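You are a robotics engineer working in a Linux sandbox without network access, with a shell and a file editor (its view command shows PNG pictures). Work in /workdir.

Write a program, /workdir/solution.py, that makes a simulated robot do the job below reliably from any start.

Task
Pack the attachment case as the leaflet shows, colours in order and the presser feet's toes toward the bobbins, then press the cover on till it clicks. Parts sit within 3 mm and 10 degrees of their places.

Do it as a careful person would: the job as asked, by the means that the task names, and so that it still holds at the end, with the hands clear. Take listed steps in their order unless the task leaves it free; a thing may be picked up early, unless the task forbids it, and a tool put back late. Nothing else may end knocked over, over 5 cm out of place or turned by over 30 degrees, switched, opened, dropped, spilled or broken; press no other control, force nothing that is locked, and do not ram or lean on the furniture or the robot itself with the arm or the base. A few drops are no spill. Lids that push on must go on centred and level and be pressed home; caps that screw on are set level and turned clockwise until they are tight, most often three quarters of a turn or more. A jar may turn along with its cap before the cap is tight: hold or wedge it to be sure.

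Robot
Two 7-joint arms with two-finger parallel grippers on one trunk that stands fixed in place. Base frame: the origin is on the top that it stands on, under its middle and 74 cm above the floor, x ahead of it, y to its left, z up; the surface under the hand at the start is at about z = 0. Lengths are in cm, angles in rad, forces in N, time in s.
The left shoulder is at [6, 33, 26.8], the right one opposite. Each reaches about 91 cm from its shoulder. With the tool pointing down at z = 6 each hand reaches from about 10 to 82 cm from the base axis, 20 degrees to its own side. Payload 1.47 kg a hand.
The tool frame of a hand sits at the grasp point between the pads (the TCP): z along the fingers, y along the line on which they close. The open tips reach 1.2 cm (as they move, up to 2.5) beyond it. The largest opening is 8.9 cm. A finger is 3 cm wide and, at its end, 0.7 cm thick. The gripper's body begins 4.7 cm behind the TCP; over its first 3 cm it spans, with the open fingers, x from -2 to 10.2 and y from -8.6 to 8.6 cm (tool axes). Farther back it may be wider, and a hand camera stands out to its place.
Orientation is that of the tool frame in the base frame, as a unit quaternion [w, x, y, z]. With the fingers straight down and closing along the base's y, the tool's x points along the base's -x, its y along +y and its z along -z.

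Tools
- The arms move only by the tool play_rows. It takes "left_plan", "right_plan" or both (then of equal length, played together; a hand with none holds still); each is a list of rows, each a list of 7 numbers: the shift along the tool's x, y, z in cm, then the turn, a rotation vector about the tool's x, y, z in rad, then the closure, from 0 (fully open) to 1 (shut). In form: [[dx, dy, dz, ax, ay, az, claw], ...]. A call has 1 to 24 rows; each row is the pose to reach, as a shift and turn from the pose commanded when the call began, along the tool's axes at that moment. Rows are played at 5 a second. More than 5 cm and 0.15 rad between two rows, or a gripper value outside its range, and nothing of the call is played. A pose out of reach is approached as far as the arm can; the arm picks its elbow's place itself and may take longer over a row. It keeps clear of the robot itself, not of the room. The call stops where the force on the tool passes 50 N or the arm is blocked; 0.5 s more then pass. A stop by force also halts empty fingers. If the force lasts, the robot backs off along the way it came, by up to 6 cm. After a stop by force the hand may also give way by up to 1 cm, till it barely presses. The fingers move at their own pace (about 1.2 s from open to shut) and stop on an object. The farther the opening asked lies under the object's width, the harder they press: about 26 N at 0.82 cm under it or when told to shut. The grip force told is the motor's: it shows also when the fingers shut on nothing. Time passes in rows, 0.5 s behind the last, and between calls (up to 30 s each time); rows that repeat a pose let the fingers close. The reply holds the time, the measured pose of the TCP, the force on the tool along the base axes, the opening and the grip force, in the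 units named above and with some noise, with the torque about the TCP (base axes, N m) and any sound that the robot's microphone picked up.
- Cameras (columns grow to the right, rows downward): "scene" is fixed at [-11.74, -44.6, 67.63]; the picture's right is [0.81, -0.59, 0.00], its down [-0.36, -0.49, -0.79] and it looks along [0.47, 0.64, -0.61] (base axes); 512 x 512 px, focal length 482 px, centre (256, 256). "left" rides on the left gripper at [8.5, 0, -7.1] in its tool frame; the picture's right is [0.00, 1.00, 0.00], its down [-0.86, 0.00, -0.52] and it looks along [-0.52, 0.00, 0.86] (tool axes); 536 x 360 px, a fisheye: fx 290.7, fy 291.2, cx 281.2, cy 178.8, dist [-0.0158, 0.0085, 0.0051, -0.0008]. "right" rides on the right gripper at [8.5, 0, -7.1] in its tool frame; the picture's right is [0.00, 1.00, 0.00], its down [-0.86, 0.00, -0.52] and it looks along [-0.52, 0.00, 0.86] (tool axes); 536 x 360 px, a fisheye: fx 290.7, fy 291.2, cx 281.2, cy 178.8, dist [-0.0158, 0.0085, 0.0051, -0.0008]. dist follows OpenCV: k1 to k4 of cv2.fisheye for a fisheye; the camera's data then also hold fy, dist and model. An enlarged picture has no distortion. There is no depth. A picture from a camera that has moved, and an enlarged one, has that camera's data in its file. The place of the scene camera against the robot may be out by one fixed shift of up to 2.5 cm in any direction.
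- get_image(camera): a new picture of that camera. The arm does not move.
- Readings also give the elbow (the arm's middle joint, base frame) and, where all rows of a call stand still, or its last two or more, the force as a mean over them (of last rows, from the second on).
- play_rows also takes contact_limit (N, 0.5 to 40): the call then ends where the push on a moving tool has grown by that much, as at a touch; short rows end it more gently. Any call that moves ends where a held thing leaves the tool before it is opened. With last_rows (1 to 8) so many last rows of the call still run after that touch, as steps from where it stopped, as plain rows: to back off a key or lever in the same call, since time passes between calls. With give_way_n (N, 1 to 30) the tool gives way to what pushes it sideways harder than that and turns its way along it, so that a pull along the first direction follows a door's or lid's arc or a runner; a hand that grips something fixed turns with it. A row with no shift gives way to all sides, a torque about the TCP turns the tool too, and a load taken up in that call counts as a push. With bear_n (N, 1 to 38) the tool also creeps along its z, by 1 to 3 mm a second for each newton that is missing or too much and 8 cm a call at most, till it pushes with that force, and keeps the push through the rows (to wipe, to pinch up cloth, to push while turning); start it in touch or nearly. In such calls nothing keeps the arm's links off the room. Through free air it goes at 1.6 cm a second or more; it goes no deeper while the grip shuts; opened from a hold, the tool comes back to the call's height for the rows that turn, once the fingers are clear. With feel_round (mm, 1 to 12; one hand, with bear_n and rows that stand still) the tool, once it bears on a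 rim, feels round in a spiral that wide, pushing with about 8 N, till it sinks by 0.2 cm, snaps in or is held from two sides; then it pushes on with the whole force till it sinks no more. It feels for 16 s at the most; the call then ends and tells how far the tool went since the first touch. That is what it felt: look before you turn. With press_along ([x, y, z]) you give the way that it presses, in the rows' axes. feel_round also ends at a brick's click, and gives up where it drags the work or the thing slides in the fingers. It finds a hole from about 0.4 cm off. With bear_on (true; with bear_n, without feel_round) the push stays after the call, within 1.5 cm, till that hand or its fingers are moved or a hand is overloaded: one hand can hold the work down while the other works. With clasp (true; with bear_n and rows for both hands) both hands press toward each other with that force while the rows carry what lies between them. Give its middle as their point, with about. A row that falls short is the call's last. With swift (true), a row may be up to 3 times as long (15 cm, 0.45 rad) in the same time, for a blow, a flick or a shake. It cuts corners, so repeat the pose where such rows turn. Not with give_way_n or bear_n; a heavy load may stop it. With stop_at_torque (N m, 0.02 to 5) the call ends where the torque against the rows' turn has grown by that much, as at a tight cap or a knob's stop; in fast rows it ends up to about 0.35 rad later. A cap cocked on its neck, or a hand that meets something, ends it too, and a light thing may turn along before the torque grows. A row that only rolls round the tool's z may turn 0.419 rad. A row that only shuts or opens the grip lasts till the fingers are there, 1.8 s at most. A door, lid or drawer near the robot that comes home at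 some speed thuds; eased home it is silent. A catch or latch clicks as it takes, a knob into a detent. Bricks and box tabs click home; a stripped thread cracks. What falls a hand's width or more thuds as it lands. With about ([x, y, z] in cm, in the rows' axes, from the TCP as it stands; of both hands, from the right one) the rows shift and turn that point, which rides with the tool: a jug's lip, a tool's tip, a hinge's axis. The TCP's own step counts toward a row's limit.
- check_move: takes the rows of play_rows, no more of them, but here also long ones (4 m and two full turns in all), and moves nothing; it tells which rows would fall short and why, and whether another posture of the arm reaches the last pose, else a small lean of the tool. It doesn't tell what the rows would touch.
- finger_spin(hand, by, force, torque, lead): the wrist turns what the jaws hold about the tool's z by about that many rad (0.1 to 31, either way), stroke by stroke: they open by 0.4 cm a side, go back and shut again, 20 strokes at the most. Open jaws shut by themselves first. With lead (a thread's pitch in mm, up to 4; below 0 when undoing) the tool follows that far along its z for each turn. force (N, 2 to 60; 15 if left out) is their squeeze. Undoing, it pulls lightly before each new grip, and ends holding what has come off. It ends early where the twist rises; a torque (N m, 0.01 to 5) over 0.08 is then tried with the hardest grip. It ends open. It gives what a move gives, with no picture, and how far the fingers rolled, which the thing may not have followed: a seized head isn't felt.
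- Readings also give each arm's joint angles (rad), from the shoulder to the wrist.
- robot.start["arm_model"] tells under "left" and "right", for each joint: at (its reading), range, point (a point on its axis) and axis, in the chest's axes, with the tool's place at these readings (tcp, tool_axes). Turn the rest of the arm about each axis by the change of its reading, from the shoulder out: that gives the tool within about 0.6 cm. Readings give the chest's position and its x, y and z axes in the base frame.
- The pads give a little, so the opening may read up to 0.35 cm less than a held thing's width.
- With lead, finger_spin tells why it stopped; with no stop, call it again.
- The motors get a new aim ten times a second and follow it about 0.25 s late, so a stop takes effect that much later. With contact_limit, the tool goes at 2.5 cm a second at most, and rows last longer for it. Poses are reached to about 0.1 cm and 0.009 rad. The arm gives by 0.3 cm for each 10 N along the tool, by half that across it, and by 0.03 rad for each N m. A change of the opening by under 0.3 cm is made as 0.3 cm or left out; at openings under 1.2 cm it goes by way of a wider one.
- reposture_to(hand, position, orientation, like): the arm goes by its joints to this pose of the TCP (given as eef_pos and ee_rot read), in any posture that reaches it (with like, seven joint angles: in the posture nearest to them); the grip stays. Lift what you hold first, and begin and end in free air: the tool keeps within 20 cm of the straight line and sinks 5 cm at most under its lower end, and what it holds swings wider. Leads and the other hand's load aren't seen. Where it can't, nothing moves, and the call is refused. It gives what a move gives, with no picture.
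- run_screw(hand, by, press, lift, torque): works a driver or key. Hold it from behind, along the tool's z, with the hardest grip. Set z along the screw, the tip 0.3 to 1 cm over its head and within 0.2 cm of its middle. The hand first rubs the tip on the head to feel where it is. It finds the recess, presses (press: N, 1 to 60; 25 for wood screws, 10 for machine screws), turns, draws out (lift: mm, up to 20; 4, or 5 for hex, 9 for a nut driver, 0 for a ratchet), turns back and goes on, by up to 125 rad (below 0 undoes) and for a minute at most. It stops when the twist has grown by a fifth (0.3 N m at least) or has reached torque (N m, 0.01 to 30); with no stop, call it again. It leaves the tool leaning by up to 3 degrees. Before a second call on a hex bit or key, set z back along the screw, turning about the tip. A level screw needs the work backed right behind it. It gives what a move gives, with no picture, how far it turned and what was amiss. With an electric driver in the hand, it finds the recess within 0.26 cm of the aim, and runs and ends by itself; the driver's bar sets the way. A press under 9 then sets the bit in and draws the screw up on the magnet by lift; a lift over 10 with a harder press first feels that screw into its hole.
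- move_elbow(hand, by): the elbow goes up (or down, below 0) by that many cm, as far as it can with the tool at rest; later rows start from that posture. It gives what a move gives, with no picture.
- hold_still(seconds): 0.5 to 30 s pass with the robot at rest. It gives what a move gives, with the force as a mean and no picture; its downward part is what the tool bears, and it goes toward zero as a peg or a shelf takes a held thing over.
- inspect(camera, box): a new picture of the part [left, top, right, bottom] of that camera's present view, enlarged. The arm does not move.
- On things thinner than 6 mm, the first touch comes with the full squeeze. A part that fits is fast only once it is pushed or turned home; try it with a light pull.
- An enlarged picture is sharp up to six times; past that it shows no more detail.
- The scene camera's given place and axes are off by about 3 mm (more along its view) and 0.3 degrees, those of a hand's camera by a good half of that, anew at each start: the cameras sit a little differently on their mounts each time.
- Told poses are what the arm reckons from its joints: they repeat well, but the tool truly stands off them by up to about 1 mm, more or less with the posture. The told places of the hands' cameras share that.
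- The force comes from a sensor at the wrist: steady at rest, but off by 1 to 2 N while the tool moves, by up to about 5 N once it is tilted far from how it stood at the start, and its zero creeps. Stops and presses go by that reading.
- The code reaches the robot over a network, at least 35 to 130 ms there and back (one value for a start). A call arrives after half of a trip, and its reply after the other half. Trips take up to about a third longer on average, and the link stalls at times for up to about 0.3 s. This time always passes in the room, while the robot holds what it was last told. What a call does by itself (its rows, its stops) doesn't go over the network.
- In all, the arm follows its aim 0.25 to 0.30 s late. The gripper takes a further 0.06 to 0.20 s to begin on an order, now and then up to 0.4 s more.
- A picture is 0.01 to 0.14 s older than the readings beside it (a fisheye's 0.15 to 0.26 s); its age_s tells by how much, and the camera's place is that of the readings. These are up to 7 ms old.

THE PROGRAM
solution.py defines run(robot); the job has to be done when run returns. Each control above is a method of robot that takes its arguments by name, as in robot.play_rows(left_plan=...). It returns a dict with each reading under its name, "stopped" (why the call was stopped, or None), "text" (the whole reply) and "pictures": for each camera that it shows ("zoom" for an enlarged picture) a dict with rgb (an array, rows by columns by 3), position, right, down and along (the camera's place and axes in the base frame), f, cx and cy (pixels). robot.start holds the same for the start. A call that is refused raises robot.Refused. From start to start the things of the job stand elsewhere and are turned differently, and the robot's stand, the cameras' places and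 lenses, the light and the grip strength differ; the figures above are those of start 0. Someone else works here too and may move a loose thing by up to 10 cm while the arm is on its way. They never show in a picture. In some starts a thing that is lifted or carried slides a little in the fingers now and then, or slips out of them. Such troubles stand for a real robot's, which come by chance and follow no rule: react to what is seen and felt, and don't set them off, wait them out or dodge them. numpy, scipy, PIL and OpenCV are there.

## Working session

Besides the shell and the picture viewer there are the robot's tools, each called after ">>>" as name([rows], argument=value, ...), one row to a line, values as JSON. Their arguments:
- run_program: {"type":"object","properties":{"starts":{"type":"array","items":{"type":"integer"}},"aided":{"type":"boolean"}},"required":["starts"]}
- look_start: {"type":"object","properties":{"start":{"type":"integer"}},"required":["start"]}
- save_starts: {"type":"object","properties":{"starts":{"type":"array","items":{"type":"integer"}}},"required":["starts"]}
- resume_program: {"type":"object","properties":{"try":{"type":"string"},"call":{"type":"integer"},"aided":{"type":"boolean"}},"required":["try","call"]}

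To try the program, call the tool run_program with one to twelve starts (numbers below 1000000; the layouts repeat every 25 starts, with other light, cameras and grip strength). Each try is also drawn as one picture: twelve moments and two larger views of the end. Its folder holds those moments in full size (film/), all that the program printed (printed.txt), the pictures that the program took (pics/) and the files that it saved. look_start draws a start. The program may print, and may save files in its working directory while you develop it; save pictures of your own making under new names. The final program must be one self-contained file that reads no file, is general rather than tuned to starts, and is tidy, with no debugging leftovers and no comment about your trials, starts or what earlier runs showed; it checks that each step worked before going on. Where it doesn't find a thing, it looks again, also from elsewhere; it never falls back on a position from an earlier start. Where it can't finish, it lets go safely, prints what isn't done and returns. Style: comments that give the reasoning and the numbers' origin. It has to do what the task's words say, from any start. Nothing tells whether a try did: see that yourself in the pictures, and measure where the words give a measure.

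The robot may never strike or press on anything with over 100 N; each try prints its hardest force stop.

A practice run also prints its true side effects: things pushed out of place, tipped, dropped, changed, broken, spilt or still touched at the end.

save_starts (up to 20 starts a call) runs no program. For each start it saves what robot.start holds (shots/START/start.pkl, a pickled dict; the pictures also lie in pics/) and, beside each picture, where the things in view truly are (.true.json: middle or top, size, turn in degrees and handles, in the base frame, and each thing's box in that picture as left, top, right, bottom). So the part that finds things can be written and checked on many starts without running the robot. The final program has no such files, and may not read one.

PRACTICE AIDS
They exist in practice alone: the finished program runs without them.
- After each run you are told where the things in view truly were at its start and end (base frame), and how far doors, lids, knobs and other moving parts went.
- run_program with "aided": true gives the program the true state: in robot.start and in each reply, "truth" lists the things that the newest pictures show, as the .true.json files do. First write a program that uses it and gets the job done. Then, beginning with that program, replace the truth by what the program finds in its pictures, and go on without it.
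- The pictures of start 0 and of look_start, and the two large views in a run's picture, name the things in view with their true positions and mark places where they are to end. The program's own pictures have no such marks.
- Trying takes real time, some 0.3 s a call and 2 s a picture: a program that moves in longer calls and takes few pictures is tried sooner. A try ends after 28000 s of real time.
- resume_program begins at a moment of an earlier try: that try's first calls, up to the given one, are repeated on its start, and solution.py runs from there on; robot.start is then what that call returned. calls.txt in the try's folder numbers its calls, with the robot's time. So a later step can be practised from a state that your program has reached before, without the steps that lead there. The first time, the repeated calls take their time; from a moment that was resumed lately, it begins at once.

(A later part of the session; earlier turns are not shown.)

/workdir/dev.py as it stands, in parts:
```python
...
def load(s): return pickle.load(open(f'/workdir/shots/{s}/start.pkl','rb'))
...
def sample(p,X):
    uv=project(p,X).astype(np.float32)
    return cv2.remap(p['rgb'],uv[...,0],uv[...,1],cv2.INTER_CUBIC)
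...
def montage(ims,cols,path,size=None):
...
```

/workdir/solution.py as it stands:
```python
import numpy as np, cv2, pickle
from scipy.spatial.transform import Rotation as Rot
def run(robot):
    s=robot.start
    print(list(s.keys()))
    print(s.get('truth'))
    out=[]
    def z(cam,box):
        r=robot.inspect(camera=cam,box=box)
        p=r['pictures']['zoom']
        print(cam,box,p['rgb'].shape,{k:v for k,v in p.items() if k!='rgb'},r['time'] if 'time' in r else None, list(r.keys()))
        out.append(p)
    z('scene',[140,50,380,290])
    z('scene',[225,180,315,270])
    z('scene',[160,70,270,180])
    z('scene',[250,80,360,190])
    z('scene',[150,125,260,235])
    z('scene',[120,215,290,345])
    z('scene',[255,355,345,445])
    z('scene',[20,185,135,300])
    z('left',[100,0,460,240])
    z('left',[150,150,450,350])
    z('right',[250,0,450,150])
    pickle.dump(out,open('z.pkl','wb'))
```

View /workdir/v/a.png

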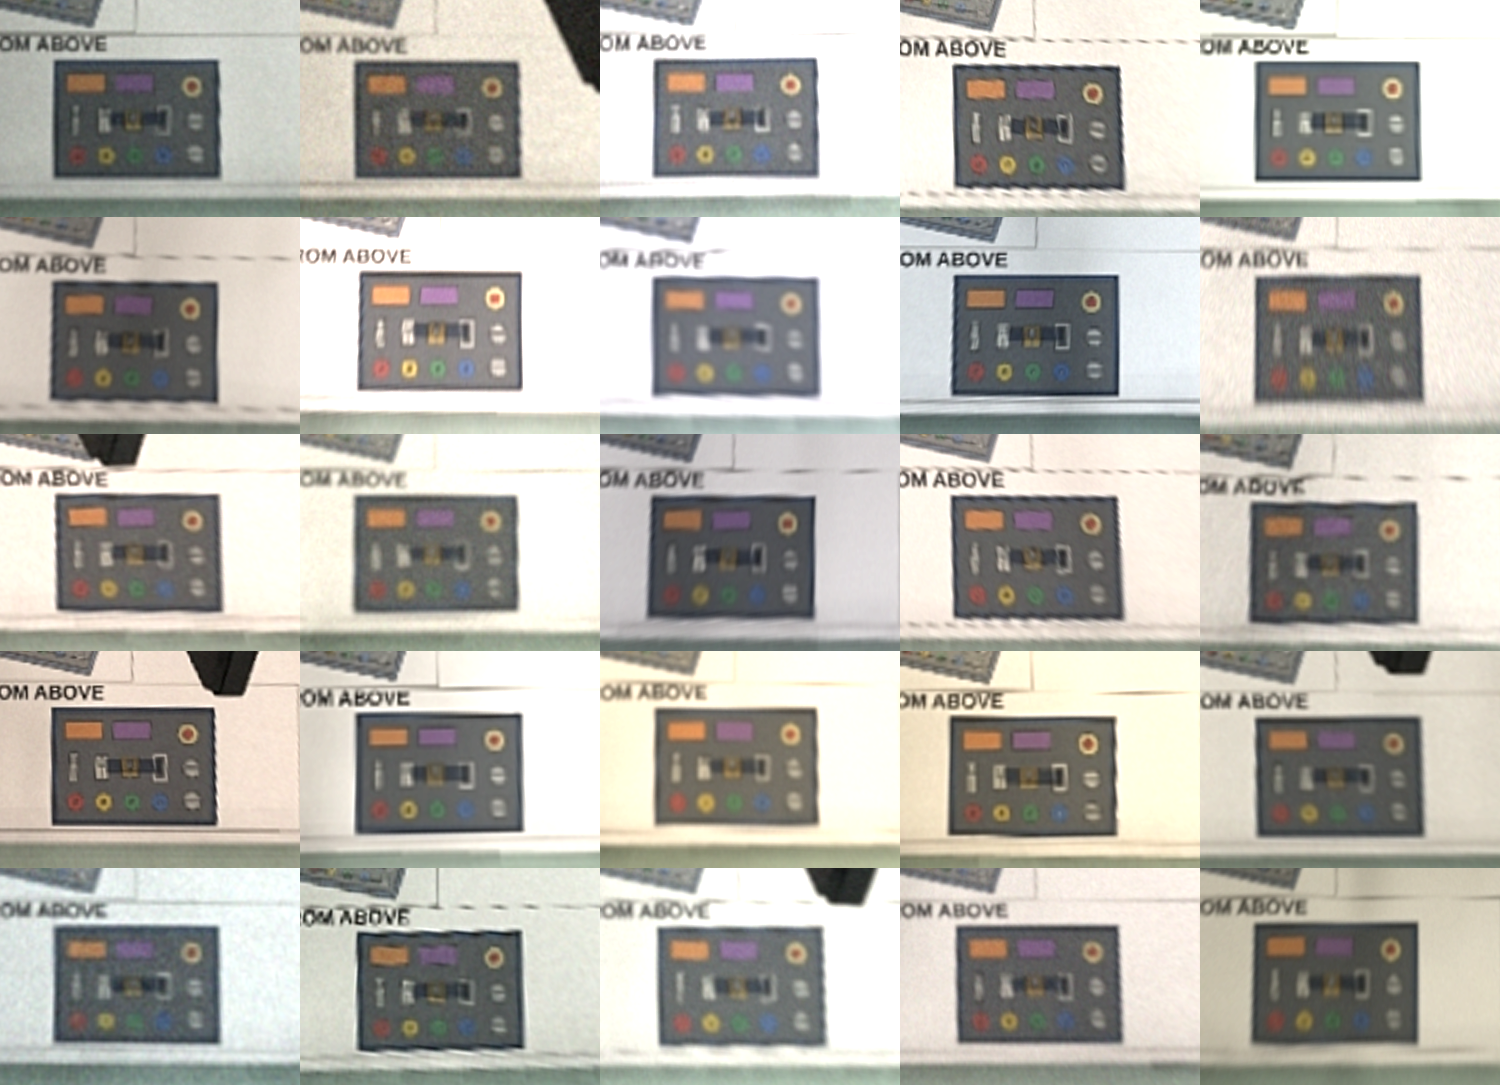

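```bash
cd /workdir; mkdir -p ex; cat > ex/base.py <<'E'
import numpy as np, cv2, pickle, time
from scipy.spatial.transform import Rotation as Rot
def project(p,X):
    X=np.asarray(X,float)
    d=X-np.asarray(p['position'])
    x=d@np.asarray(p['right']);y=d@np.asarray(p['down']);z=d@np.asarray(p['along'])
    if p.get('model')=='fisheye':
        r=np.hypot(x,y)+1e-12; th=np.arctan2(r,z); k=p['dist']; t2=th*th
        td=th*(1+t2*(k[0]+t2*(k[1]+t2*(k[2]+t2*k[3]))))
        return np.stack([p['cx']+p['f']*td*x/r,p['cy']+p['fy']*td*y/r],-1)
    return np.stack([p['cx']+p['f']*x/z,p['cy']+p.get('fy',p['f'])*y/z],-1)
def Rz(a): return Rot.from_rotvec([0,0,a]).as_matrix()
def Ry(a): return Rot.from_rotvec([0,a,0]).as_matrix()
DOWN=np.diag([-1.,1,-1])
def down(yaw,tilt=0): return Rz(yaw)@DOWN@Ry(tilt)
CAMP=np.array([8.5,0,-7.1]); CAMA=np.array([-.517,0,.856])
LOG=[]
class Arm:
    def __init__(s,robot,name):
        s.robot=robot;s.name=name;s.claw=0.;s.read(robot.start)
        p=robot.start['pictures'][name]; s.lens=p
        s.cp=s.R.T@(p['position']-s.p); s.cR=s.R.T@np.array([p['right'],p['down'],p['along']]).T
    def read(s,r):
        s.r=r
        s.p=np.array(r[s.name+'_eef_pos']);q=r[s.name+'_ee_rot'];s.R=Rot.from_quat([*q[1:],q[0]]).as_matrix()
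        s.q=np.array(r[s.name+'_joint angles']);s.gap=r[s.name+'_finger_gap'];s.F=np.array(r[s.name+'_contact_force'])
    def rows(s,rows,**kw):
        r=s.robot.play_rows(**{s.name+'_plan':[[float(v) for v in x] for x in rows]},**kw); s.read(r); 
        if r['stopped']: print('STOP',r['stopped'])
        return r
    def move(s,p,R=None,claw=None,step=4.5,hold=1,**kw):
        R=s.R if R is None else R
        if claw is not None: s.claw=claw
        for it in range(6):
            d=s.R.T@(np.array(p)-s.p); w=Rot.from_matrix(s.R.T@R).as_rotvec()
            n=int(max(np.linalg.norm(d)/step,np.linalg.norm(w)/.14))+1
            m=min(n,24-hold)
            rows=[[*(d*k/n),*(w*k/n),s.claw] for k in range(1,m+1)]
            r=s.rows(rows+[rows[-1]]*hold,**kw)
            if m==n or r['stopped']: break
        print(s.name,'move',np.round(p,2),'err',np.round(s.p-p,2),np.round(Rot.from_matrix(s.R@R.T).as_rotvec(),3),'q',s.q,'t',r['time'])
        return r
    def cam(s):
        A=s.R@s.cR
        return dict(s.lens,position=s.p+s.R@s.cp,right=A[:,0],down=A[:,1],along=A[:,2])
    def zoom(s,c,rad,tag=''):
        cam=s.cam(); uv=project(cam,c); h=rad*291/np.linalg.norm(np.array(c)-cam['position'])
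        box=[int(max(0,uv[0]-h)),int(max(0,uv[1]-h)),int(min(535,uv[0]+h)),int(min(359,uv[1]+h))]
        p=s.robot.inspect(camera=s.name,box=box)['pictures']['zoom']
        p=dict(p,tag=tag,tp=s.p,tR=s.R,q=s.q,gap=s.gap,box=box,arm=s.name); LOG.append(p); return p
    def image(s,tag=''):
        p=s.robot.get_image(camera=s.name)['pictures'][s.name]
        p=dict(p,tag=tag,tp=s.p,tR=s.R,q=s.q,gap=s.gap,arm=s.name); LOG.append(p); return p
    def look(s,c,yaw,tilt,dist):
        R=down(yaw,tilt)
        return s.move(np.array(c)-R@CAMA*dist-R@CAMP,R,hold=2)
def save(): pickle.dump(LOG,open('z.pkl','wb'))
def thing(robot,name,k=0): return [t for t in robot.start['truth'] if t['name']==name][k]
E
cat > ex/e1.py <<'E'
def run(robot):
  try:
    L=Arm(robot,'left');R=Arm(robot,'right')
    print(L.cp,L.cR,R.cp,R.cR)
    R.move([30,-35,30])
    c=np.array([36,23.5,1.])
    r=L.look(c,0,0,24); print(r['text'],list(r['pictures']) if 'pictures' in r else None)
    L.image('case'); L.zoom(c,12,'case')
    L.look(c,0,.54,22); L.zoom(c,12,'case')
    for dx in(-3.5,3.5):
        for dy in(-5.5,5.5): L.zoom(c+[dx,dy,0],5.5,'caseq')
    for yaw in(-.8,-1.57,-2.3):
        L.look(c,yaw,0.1,24); L.zoom(c,12,'case')
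    L.look(c,0,0.1,24)
    L.look(c+[-6,0,0],0,-.35,24); L.zoom(c+[-6,5,0],6,'casefront');L.zoom(c+[-6,-5,0],6,'casefront')
    r=robot.check_move(left_plan=[[0,0,-10,0,0,0,0],[-60,0,-10,0,0,0,0]]); print(r)
    r=robot.check_move(left_plan=[[0,0,-5,0,0,1,0],[0,0,-5,0,0,-1,0]]); print(r)
  finally: save()
E
cat ex/base.py ex/e1.py > solution.py
```

```text
(no output)
```

>>> run_program(starts=[0], aided=true)

```text
start 0: the program ran to its end; ended at 18 s after 22 calls; force stops 0; side effects: none; picture: runs/005_start0/film.png
truly, at the start (base frame, cm): plastic bobbin middle [36.2, -18.1, 0.5], turned 48.0 degrees; plastic bobbin middle [29.9, 2.7, 0.5], turned 133.0 degrees; plastic bobbin middle [46.7, 11.9, 0.5], turned -155.0 degrees; plastic bobbin middle [24.0, 1.7, 0.5], turned 100.0 degrees; bobbin case middle [44.3, 5.8, 0.7], turned 122.0 degrees; bobbin case middle [47.4, -13.8, 0.7], turned -128.0 degrees; zip foot middle [17.0, 4.8, 1.2], turned -97.0 degrees; gliding foot middle [46.0, -2.3, 1.2], turned 130.0 degrees; hemming foot middle [24.0, -2.8, 1.2], turned 7.0 degrees; needle pack middle [51.3, 2.5, 0.8], turned -14.0 degrees; needle pack middle [38.4, 3.2, 0.8], turned 155.0 degrees; oil bottle middle [40.4, -5.6, 2.1], turned -32.0 degrees; seam guide middle [58.2, -9.1, 0.8], turned -10.0 degrees; clear cover middle [37.6, 55.6, 3.5], turned -94.0 degrees; attachment case middle [36.0, 23.5, 1.3], turned -90.0 degrees; case leaflet middle [62.3, 29.6, 13.3], turned -90.0 degrees
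truly, at the end (base frame, cm): plastic bobbin middle [36.2, -18.1, 0.5], turned 48.0 degrees; plastic bobbin middle [29.9, 2.7, 0.5], turned 133.0 degrees; plastic bobbin middle [46.7, 11.9, 0.5], turned -155.0 degrees; plastic bobbin middle [24.0, 1.7, 0.5], turned 100.0 degrees; bobbin case middle [44.3, 5.8, 0.7], turned 122.0 degrees; bobbin case middle [47.4, -13.8, 0.7], turned -128.0 degrees; zip foot middle [17.0, 4.8, 1.2], turned -97.0 degrees; gliding foot middle [46.0, -2.3, 1.2], turned 130.0 degrees; hemming foot middle [24.0, -2.8, 1.2], turned 7.0 degrees; needle pack middle [51.3, 2.5, 0.8], turned -14.0 degrees; needle pack middle [38.4, 3.2, 0.8], turned 155.0 degrees; oil bottle middle [40.4, -5.6, 2.1], turned -32.0 degrees; seam guide middle [58.2, -9.1, 0.8], turned -10.0 degrees; clear cover middle [37.6, 55.6, 3.5], turned -94.0 degrees; attachment case middle [36.0, 23.5, 1.3], turned -90.0 degrees; winder leaflet middle [42.9, -60.0, 13.3], turned -90.0 degrees
, 'pictures': {}}
{'stopped': None, 'text': "left hand would fall short: row 1 (row 1: the arm would meet the robot's body; short by 2.8 cm and 0.576 rad; another posture of the arm reaches the last pose)", 'left hand would fall short': "row 1 (row 1: the arm would meet the robot's body; short by 2.8 cm and 0.576 rad; another posture of the arm reaches the last pose)", 'truth': [{'name': 'plastic bobbin', 'centre': [36.2, -18.1, 0.5], 'size': [2.1, 2.1, 0.9], 'yaw': 48.0, 'tilt': 0, 'foot_top_z': [0.0, 0.9]}, {'name': 'plastic bobbin', 'centre': [29.9, 2.7, 0.5], 'size': [2.1, 2.1, 0.9], 'yaw': 133.0, 'tilt': 0, 'foot_top_z': [0.0, 0.9]}, {'name': 'plastic bobbin', 'centre': [46.7, 11.9, 0.5], 'size': [2.1, 2.1, 0.9], 'yaw': -155.0, 'tilt': 0, 'foot_top_z': [0.0, 0.9]}, {'name': 'plastic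 bobbin', 'centre': [24.0, 1.7, 0.5], 'size': [2.1, 2.1, 0.9], 'yaw': 100.0, 'tilt': 0, 'foot_top_z': [0.0, 0.9]}, {'name': 'bobbin case', 'centre': [44.3, 5.8, 0.7], 'size': [2.3, 2.3, 1.4], 'yaw': 122.0, 'tilt': 0, 'foot_top_z': [0.0, 1.4]}, {'name': 'bobbin case', 'centre': [47.4, -13.8, 0.7], 'size': [2.3, 2.3, 1.4], 'yaw': -128.0, 'tilt': 0, 'foot_top_z': [0.0, 1.4]}, {'name': 'zip foot', 'centre': [17.0, 4.8, 1.2], 'size': [1.1, 3.6, 2.4], 'yaw': -97.0, 'tilt': 0, 'foot_top_z': [0.0, 2.4]}, {'name': 'gliding foot', 'centre': [46.0, -2.3, 1.2], 'size': [1.6, 3.0, 2.4], 'yaw': 130.0, 'tilt': 0, 'foot_top_z': [0.0, 2.4]}, {'name': 'hemming foot', 'centre': [24.0, -2.8, 1.2], 'size': [2.2, 2.5, 2.4], 'yaw': 7.0, 'tilt': 0, 'foot_top_z': [0.0, 2.4]}, {'name': 'needle pack', 'centre': [51.3, 2.5, 0.8], 'size': [4.8, 2.2, 1.5], 'yaw': -14.0, 'tilt': 0, 'foot_top_z': [0.0, 1.5]}, {'name': 'needle pack', 'centre': [38.4, 3.2, 0.8], 'size': [4.8, 2.2, 1.5], 'yaw': 155.0, 'tilt': 0, 'foot_top_z': [0.0, 1.5]}, {'name': 'oil bottle', 'centre': [40.4, -5.6, 2.1], 'size': [2.6, 2.6, 4.2], 'yaw': -32.0, 'tilt': 0, 'foot_top_z': [0.0, 4.2]}, {'name': 'seam guide', 'centre': [58.2, -9.1, 0.8], 'size': [1.9, 3.4, 1.6], 'yaw': -10.0, 'tilt': 0, 'foot_top_z': [0.0, 1.6]}, {'name': 'clear cover', 'centre': [37.6, 55.6, 3.5], 'size': [20.4, 14.0, 6.9], 'yaw': -94.0, 'tilt': 0, 'foot_top_z': [0.0, 6.9]}, {'name': 'attachment case', 'centre': [36.0, 23.5, 1.3], 'size': [21.0, 14.6, 2.5], 'yaw': -90.0, 'tilt': 0, 'foot_top_z': [0.0, 2.5]}, {'name': 'winder leaflet', 'centre': [42.9, -60.0, 13.3], 'size': [42.0, 19.3, 26.5], 'yaw': -90.0, 'tilt': 0, 'foot_top_z': [0.0, 26.5]}], 'pictures': {}}
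```

```bash
cd /workdir; cut -c1-330 runs/005_start0/printed.txt | head -50; head -5 runs/005_start0/calls.txt | cut -c1-200; python3 - <<'E'
from dev import *
o=pickle.load(open('runs/005_start0/z.pkl','rb'))
montage([o[i]['rgb'] for i in (1,2,3,8,10,11)],3,'v/a.png')
E
```

```text
[ 8.55 -0.05 -7.11] [[ 1.200e-03 -8.562e-01 -5.166e-01]
 [ 1.000e+00  1.500e-03 -1.000e-04]
 [ 9.000e-04 -5.166e-01  8.562e-01]] [ 8.56 -0.03 -7.01] [[ 1.700e-03 -8.561e-01 -5.168e-01]
 [ 1.000e+00  1.400e-03  8.000e-04]
 [ 0.000e+00 -5.168e-01  8.561e-01]]
right move [ 30 -35  30] err [-0.04  0.03 -0.04] [ 0.002 -0.004  0.   ] q [ 0.997 -1.15  -0.597  2.463 -0.546  1.724 -2.512] t 1.8
left move [32.09 23.5  14.44] err [-0.   -0.04  0.03] [0. 0. 0.] q [ 0.614 -0.595 -0.274  2.81  -0.192  0.918 -2.639] t 3.6
time: 3.6
left_eef_pos: [32.09, 23.46, 14.47]
left_ee_rot: [0.0, 0.0, 1.0, 0.0]
left_contact_force: [-0.1, -0.1, 0.2]
left_mean force: [-0.03, 0.0, -0.29]
left_ft_torque: [0.01, -0.02, 0.0]
left_finger_gap: 8.87
left_grip_force: 0.1
left_joint angles: [0.614, -0.595, -0.274, 2.81, -0.192, 0.918, -2.639]
left_elbow: [-3.19, 41.21, 53.9]
right_eef_pos: [29.96, -34.97, 29.97]
right_ee_rot: [0.001, 0.0, 1.0, 0.0]
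right_contact_force: [-0.1, 0.1, 0.1]
right_mean force: [-0.12, 0.03, 0.05]
right_ft_torque: [-0.01, -0.01, 0.0]
right_finger_gap: 8.87
right_grip_force: 0.1
right_joint angles: [0.997, -1.148, -0.597, 2.461, -0.546, 1.726, -2.512]
right_elbow: [-5.1, -55.59, 42.79]
left joints allow a turn about the tool's z of: [1.222, -6.283]
chest position: [-0.01, -0.0, 26.81]
chest axes: [[1.0, 0.0, 0.0], [0.0, 1.0, 0.0], [0.0, 0.0, 1.0]] []
left move [39.57 23.5  12.54] err [ 0.01  0.01 -0.01] [-0.002 -0.002 -0.001] q [ 0.665  0.188 -0.476  2.136  0.178  1.377 -3.054] t 5.6
left move [34.23 25.33 14.77] err [0.02 0.   0.01] [ 0.001 -0.001  0.006] q [-1.597  1.033  2.04   2.609 -0.887  1.422 -2.883] t 10.5
left move [36.   26.05 14.77] err [-0.51 -0.27  0.03] [-0.005  0.002  0.208] q [-1.009  2.058  2.187  2.522 -1.36   2.412 -3.063] t 12.2
left move [37.7  25.4  14.77] err [-2.22  0.39  0.03] [0.002 0.002 0.928] q [-1.007  2.054  2.187  2.52  -1.36   2.414 -3.068] t 13.2
left move [33.45 23.5  14.77] err [-0.09 -0.05  0.02] [0.004 0.    0.004] q [-1.257  1.689  2.025  2.555 -1.148  1.944 -1.775] t 16.3
left move [21.72 23.5  12.29] err [ 4.92 -0.04  1.03] [0.006 0.186 0.001] q [-1.499  1.766  2.152  2.965 -1.197  1.847 -1.698] t 17.7
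{'stopped': None, 'text': 'left hand would fall short: row 2 (row 2: the arm is stretched; short by 9.1 cm and 0.0 rad; no clear posture reaches the last pose from here)', 'left hand would fall short': 'row 2 (row 2: the arm is stretched; short by 9.1 cm and 0.0 rad; no clear posture reaches the last pose from here)', 'truth': [
{'stopped': None, 'text': "left hand would fall short: row 1 (row 1: the arm would meet the robot's body; short by 2.8 cm and 0.576 rad; another posture of the arm reaches the last pose)", 'left hand would fall short': "row 1 (row 1: the arm would meet the robot's body; short by 2.8 cm and 0.576 rad; another posture of the arm r
1 1.8 s play_rows
2 3.6 s play_rows
3 3.7 s get_image
4 3.8 s inspect
5 5.6 s play_rows
```

View /workdir/v/a.png

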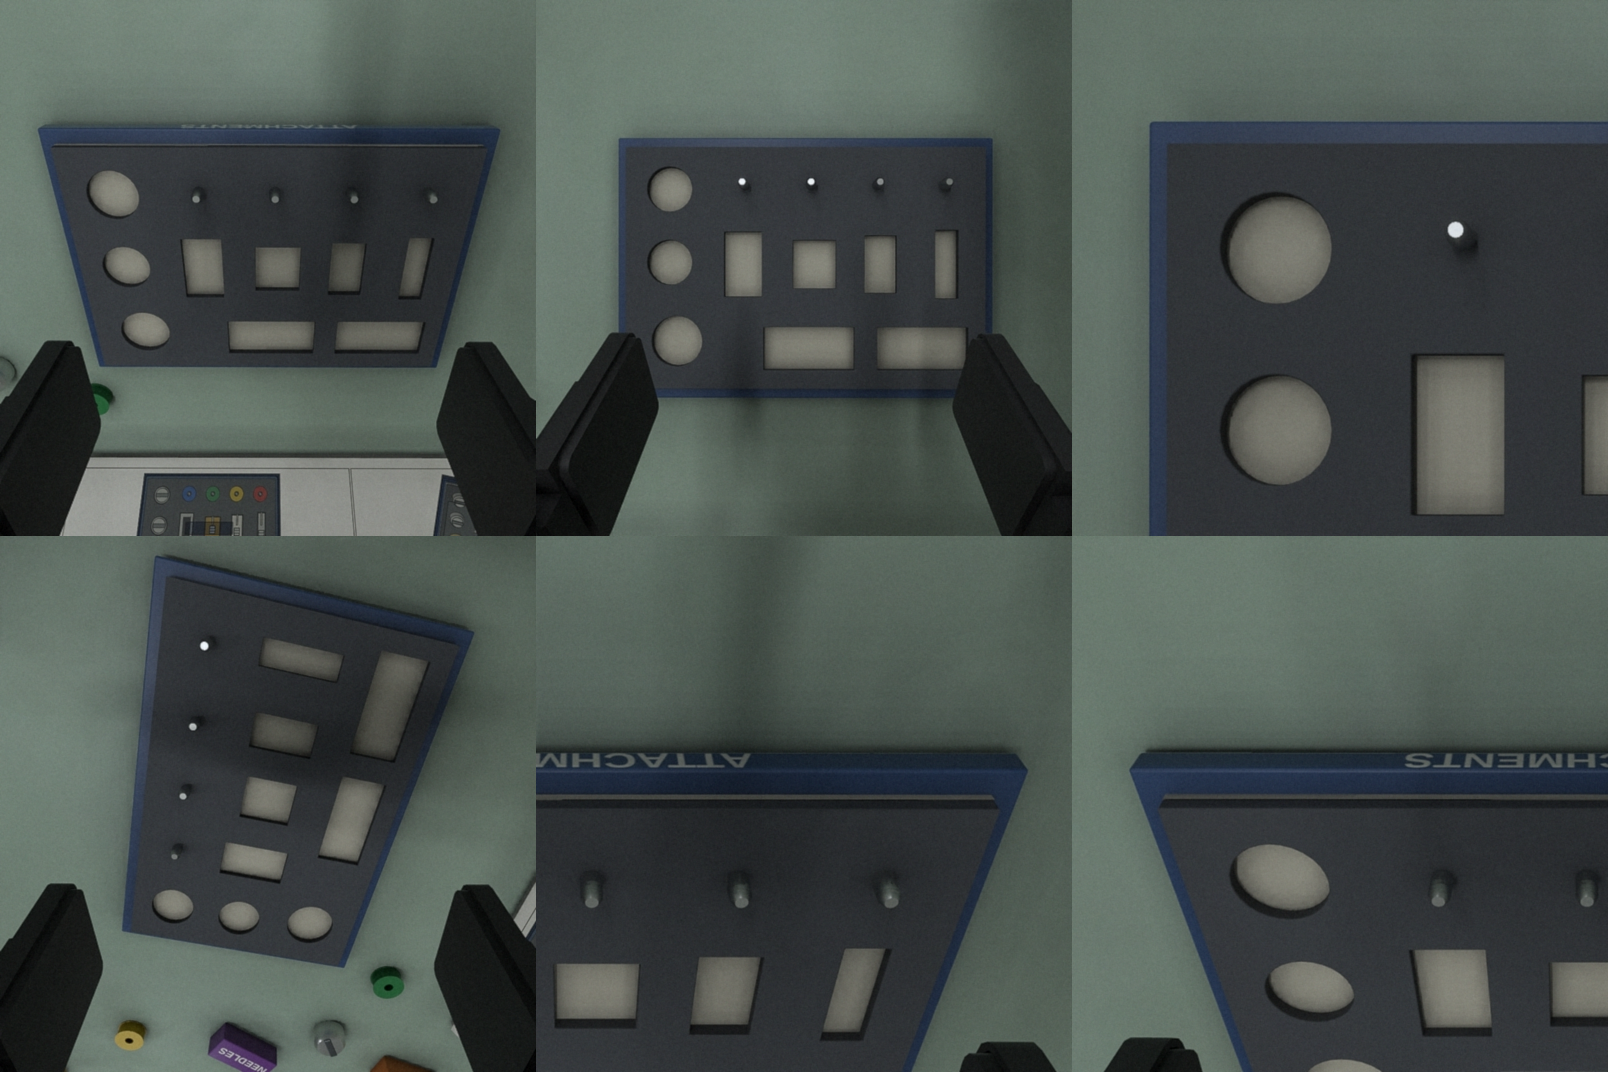

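```bash
cd /workdir; python3 - <<'E'
from dev import *
o=pickle.load(open('runs/005_start0/z.pkl','rb'))
p=o[2]
k=60
u,v=np.meshgrid(np.arange(-11,11,1/k),np.arange(8,-8,-1/k))
X=np.stack([36+v,23.5-u,u*0+1.5],-1)
im=np.clip(sample(p,X)*1.8,0,255).astype(np.uint8)
for a in range(-11,11):
    cv2.line(im,((a+11)*k,0),((a+11)*k,15),(255,255,0),1); cv2.putText(im,str(a),((a+11)*k+2,28),0,.45,(255,255,0))
for a in range(-8,9):
    cv2.line(im,(0,(8-a)*k),(15,(8-a)*k),(255,255,0),1); cv2.putText(im,str(a),(16,(8-a)*k),0,.45,(255,255,0))
cv2.imwrite('v/a.png',im[...,::-1])
g=cv2.GaussianBlur(im[...,0],(0,0),1.5)
n,l,st,c=cv2.connectedComponentsWithStats((g>130).astype(np.uint8))
for i in range(1,n):
    x,y,w,h,a=st[i]
    if 100<a<60000: print(np.round([(x+w/2)/k-11,8-(y+h/2)/k,w/k,h/k],2))
E
```

```text
[-5.99  7.85  0.12  0.3 ]
[-1.89  7.86  0.35  0.28]
[-1.29  7.92  0.38  0.17]
[-0.66  7.84  0.78  0.32]
[0.06 7.75 0.32 0.5 ]
[0.8  7.85 0.53 0.3 ]
[1.38 7.9  0.57 0.2 ]
[2.07 7.75 0.27 0.5 ]
[6.17 7.55 4.1  0.9 ]
[-5.78  7.61  0.33  0.22]
[-1.76  7.6   0.38  0.23]
[-7.78  7.6   0.32  0.2 ]
[-6.48  4.29  4.82  2.28]
[-0.22  4.28  4.88  2.3 ]
[7.01 3.88 2.58 2.67]
[-10.79   3.06   0.42   0.22]
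[-10.79   2.06   0.42   0.22]
[-7.78 -0.3   1.12  3.63]
[ 3.41 -0.33  2.02  3.53]
[-4.15 -0.32  1.7   3.08]
[-0.52 -0.32  2.33  2.62]
[ 7.42 -0.45  2.27  2.4 ]
[ 7.41 -4.47  2.28  2.37]
[-0.32 -4.96  0.45  0.45]
[ 3.52 -4.96  0.47  0.45]
[-8.02 -4.96  0.37  0.35]
[-4.18 -4.96  0.38  0.38]
```

View /workdir/v/a.png

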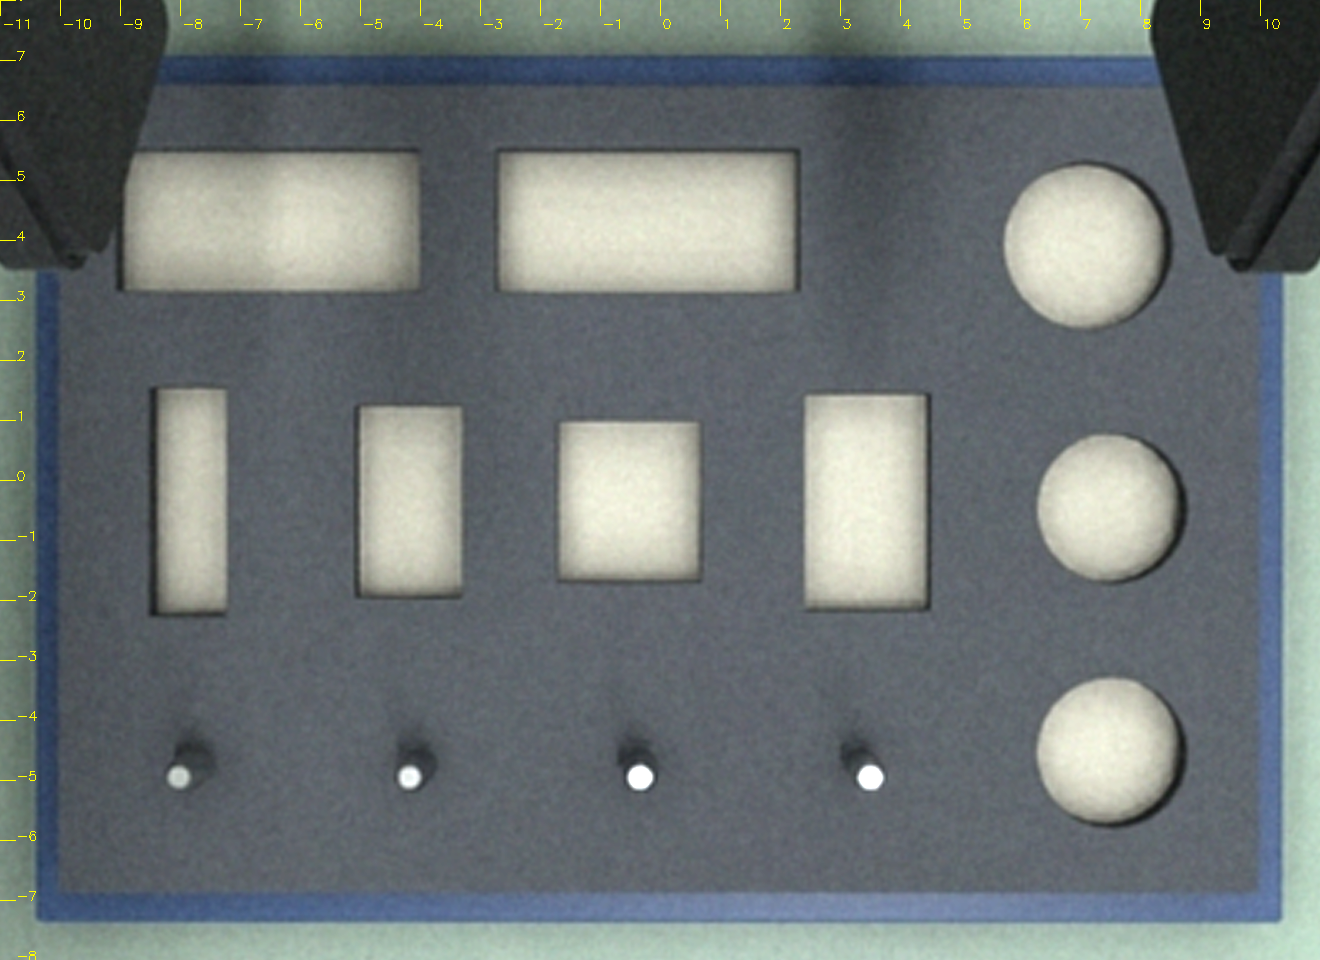

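```bash
cd /workdir; cat >> ex/base.py <<'E'
def wrap(a): return (a+np.pi)%(2*np.pi)-np.pi
class PArm(Arm):
    def __init__(s,robot,name):
        Arm.__init__(s,robot,name); s.side=1 if name=='left' else -1; s.sh=np.array([6,33*s.side]); s.tilt=0.
        s.yaw=s.az(s.p)+s.side*((s.side*(0-s.az(s.p))+.8)%(2*np.pi)-.8)
    def az(s,p): return np.arctan2(p[1]-s.sh[1],p[0]-s.sh[0])
    def go(s,p,yaw,tilt=0,claw=None,hold=1,quiet=False,**kw):
        if claw is not None: s.claw=claw
        p=np.array(p,float); p0=s.p.copy()
        n=int(max(np.linalg.norm(p-p0)/4.5,np.hypot(yaw-s.yaw,tilt-s.tilt)/.135))+1
        P=[(p0+(p-p0)*k/n,down(s.yaw+(yaw-s.yaw)*k/n,s.tilt+(tilt-s.tilt)*k/n)) for k in range(1,n+1)]
        P+=[P[-1]]*hold
        for i in range(0,len(P),20):
            r=s.rows([[*(s.R.T@(a-s.p)),*Rot.from_matrix(s.R.T@b).as_rotvec(),s.claw] for a,b in P[i:i+20]],**kw)
            if r['stopped']: break
        s.yaw=yaw;s.tilt=tilt
        if not quiet: print(s.name,'go',np.round(p,2),round(yaw,2),round(tilt,2),'err',np.round(s.p-p,2),np.round(Rot.from_matrix(s.R@down(yaw,tilt).T).as_rotvec(),3),'q',s.q,'t',r['time'])
        return r
    def look(s,c,yaw,tilt,dist):
        R=down(yaw,tilt)
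        return s.go(np.array(c)-R@CAMA*dist-R@CAMP,yaw,tilt,hold=2)
E
cat > ex/e2.py <<'E'
def run(robot):
  try:
    L=PArm(robot,'left');R=PArm(robot,'right')
    T=robot.start['truth']
    want={36.0:None}
    sel=[('zip foot',38.9),('oil bottle',32.8),('plastic bobbin',41.3),('needle pack',26.0),('seam guide',43.0),('bobbin case',45.9),('gliding foot',39.6),('hemming foot',26.4),('bobbin case',39.0)]
    L.go([30,38,34],0)
    R.go([35,-15,20],0)
    for t in T:
        if (t['name'],t['centre'][0]) not in sel: continue
        c=np.array(t['centre']); a=R.az(c)
        views=[(-.6,.54),(-.6,0),(-1.9,-.3),(-3.2,0),(-4.5,-.3),(-5.6,0)]
        if R.yaw<-3: views=views[::-1]
        for dy,tilt in views:
            R.look(c,a+dy,tilt,19); p=R.zoom(c,3.0,t['name']); p['truth']=t
  finally: save()
E
cat ex/base.py ex/e2.py > solution.py
```

```text
(no output)
```

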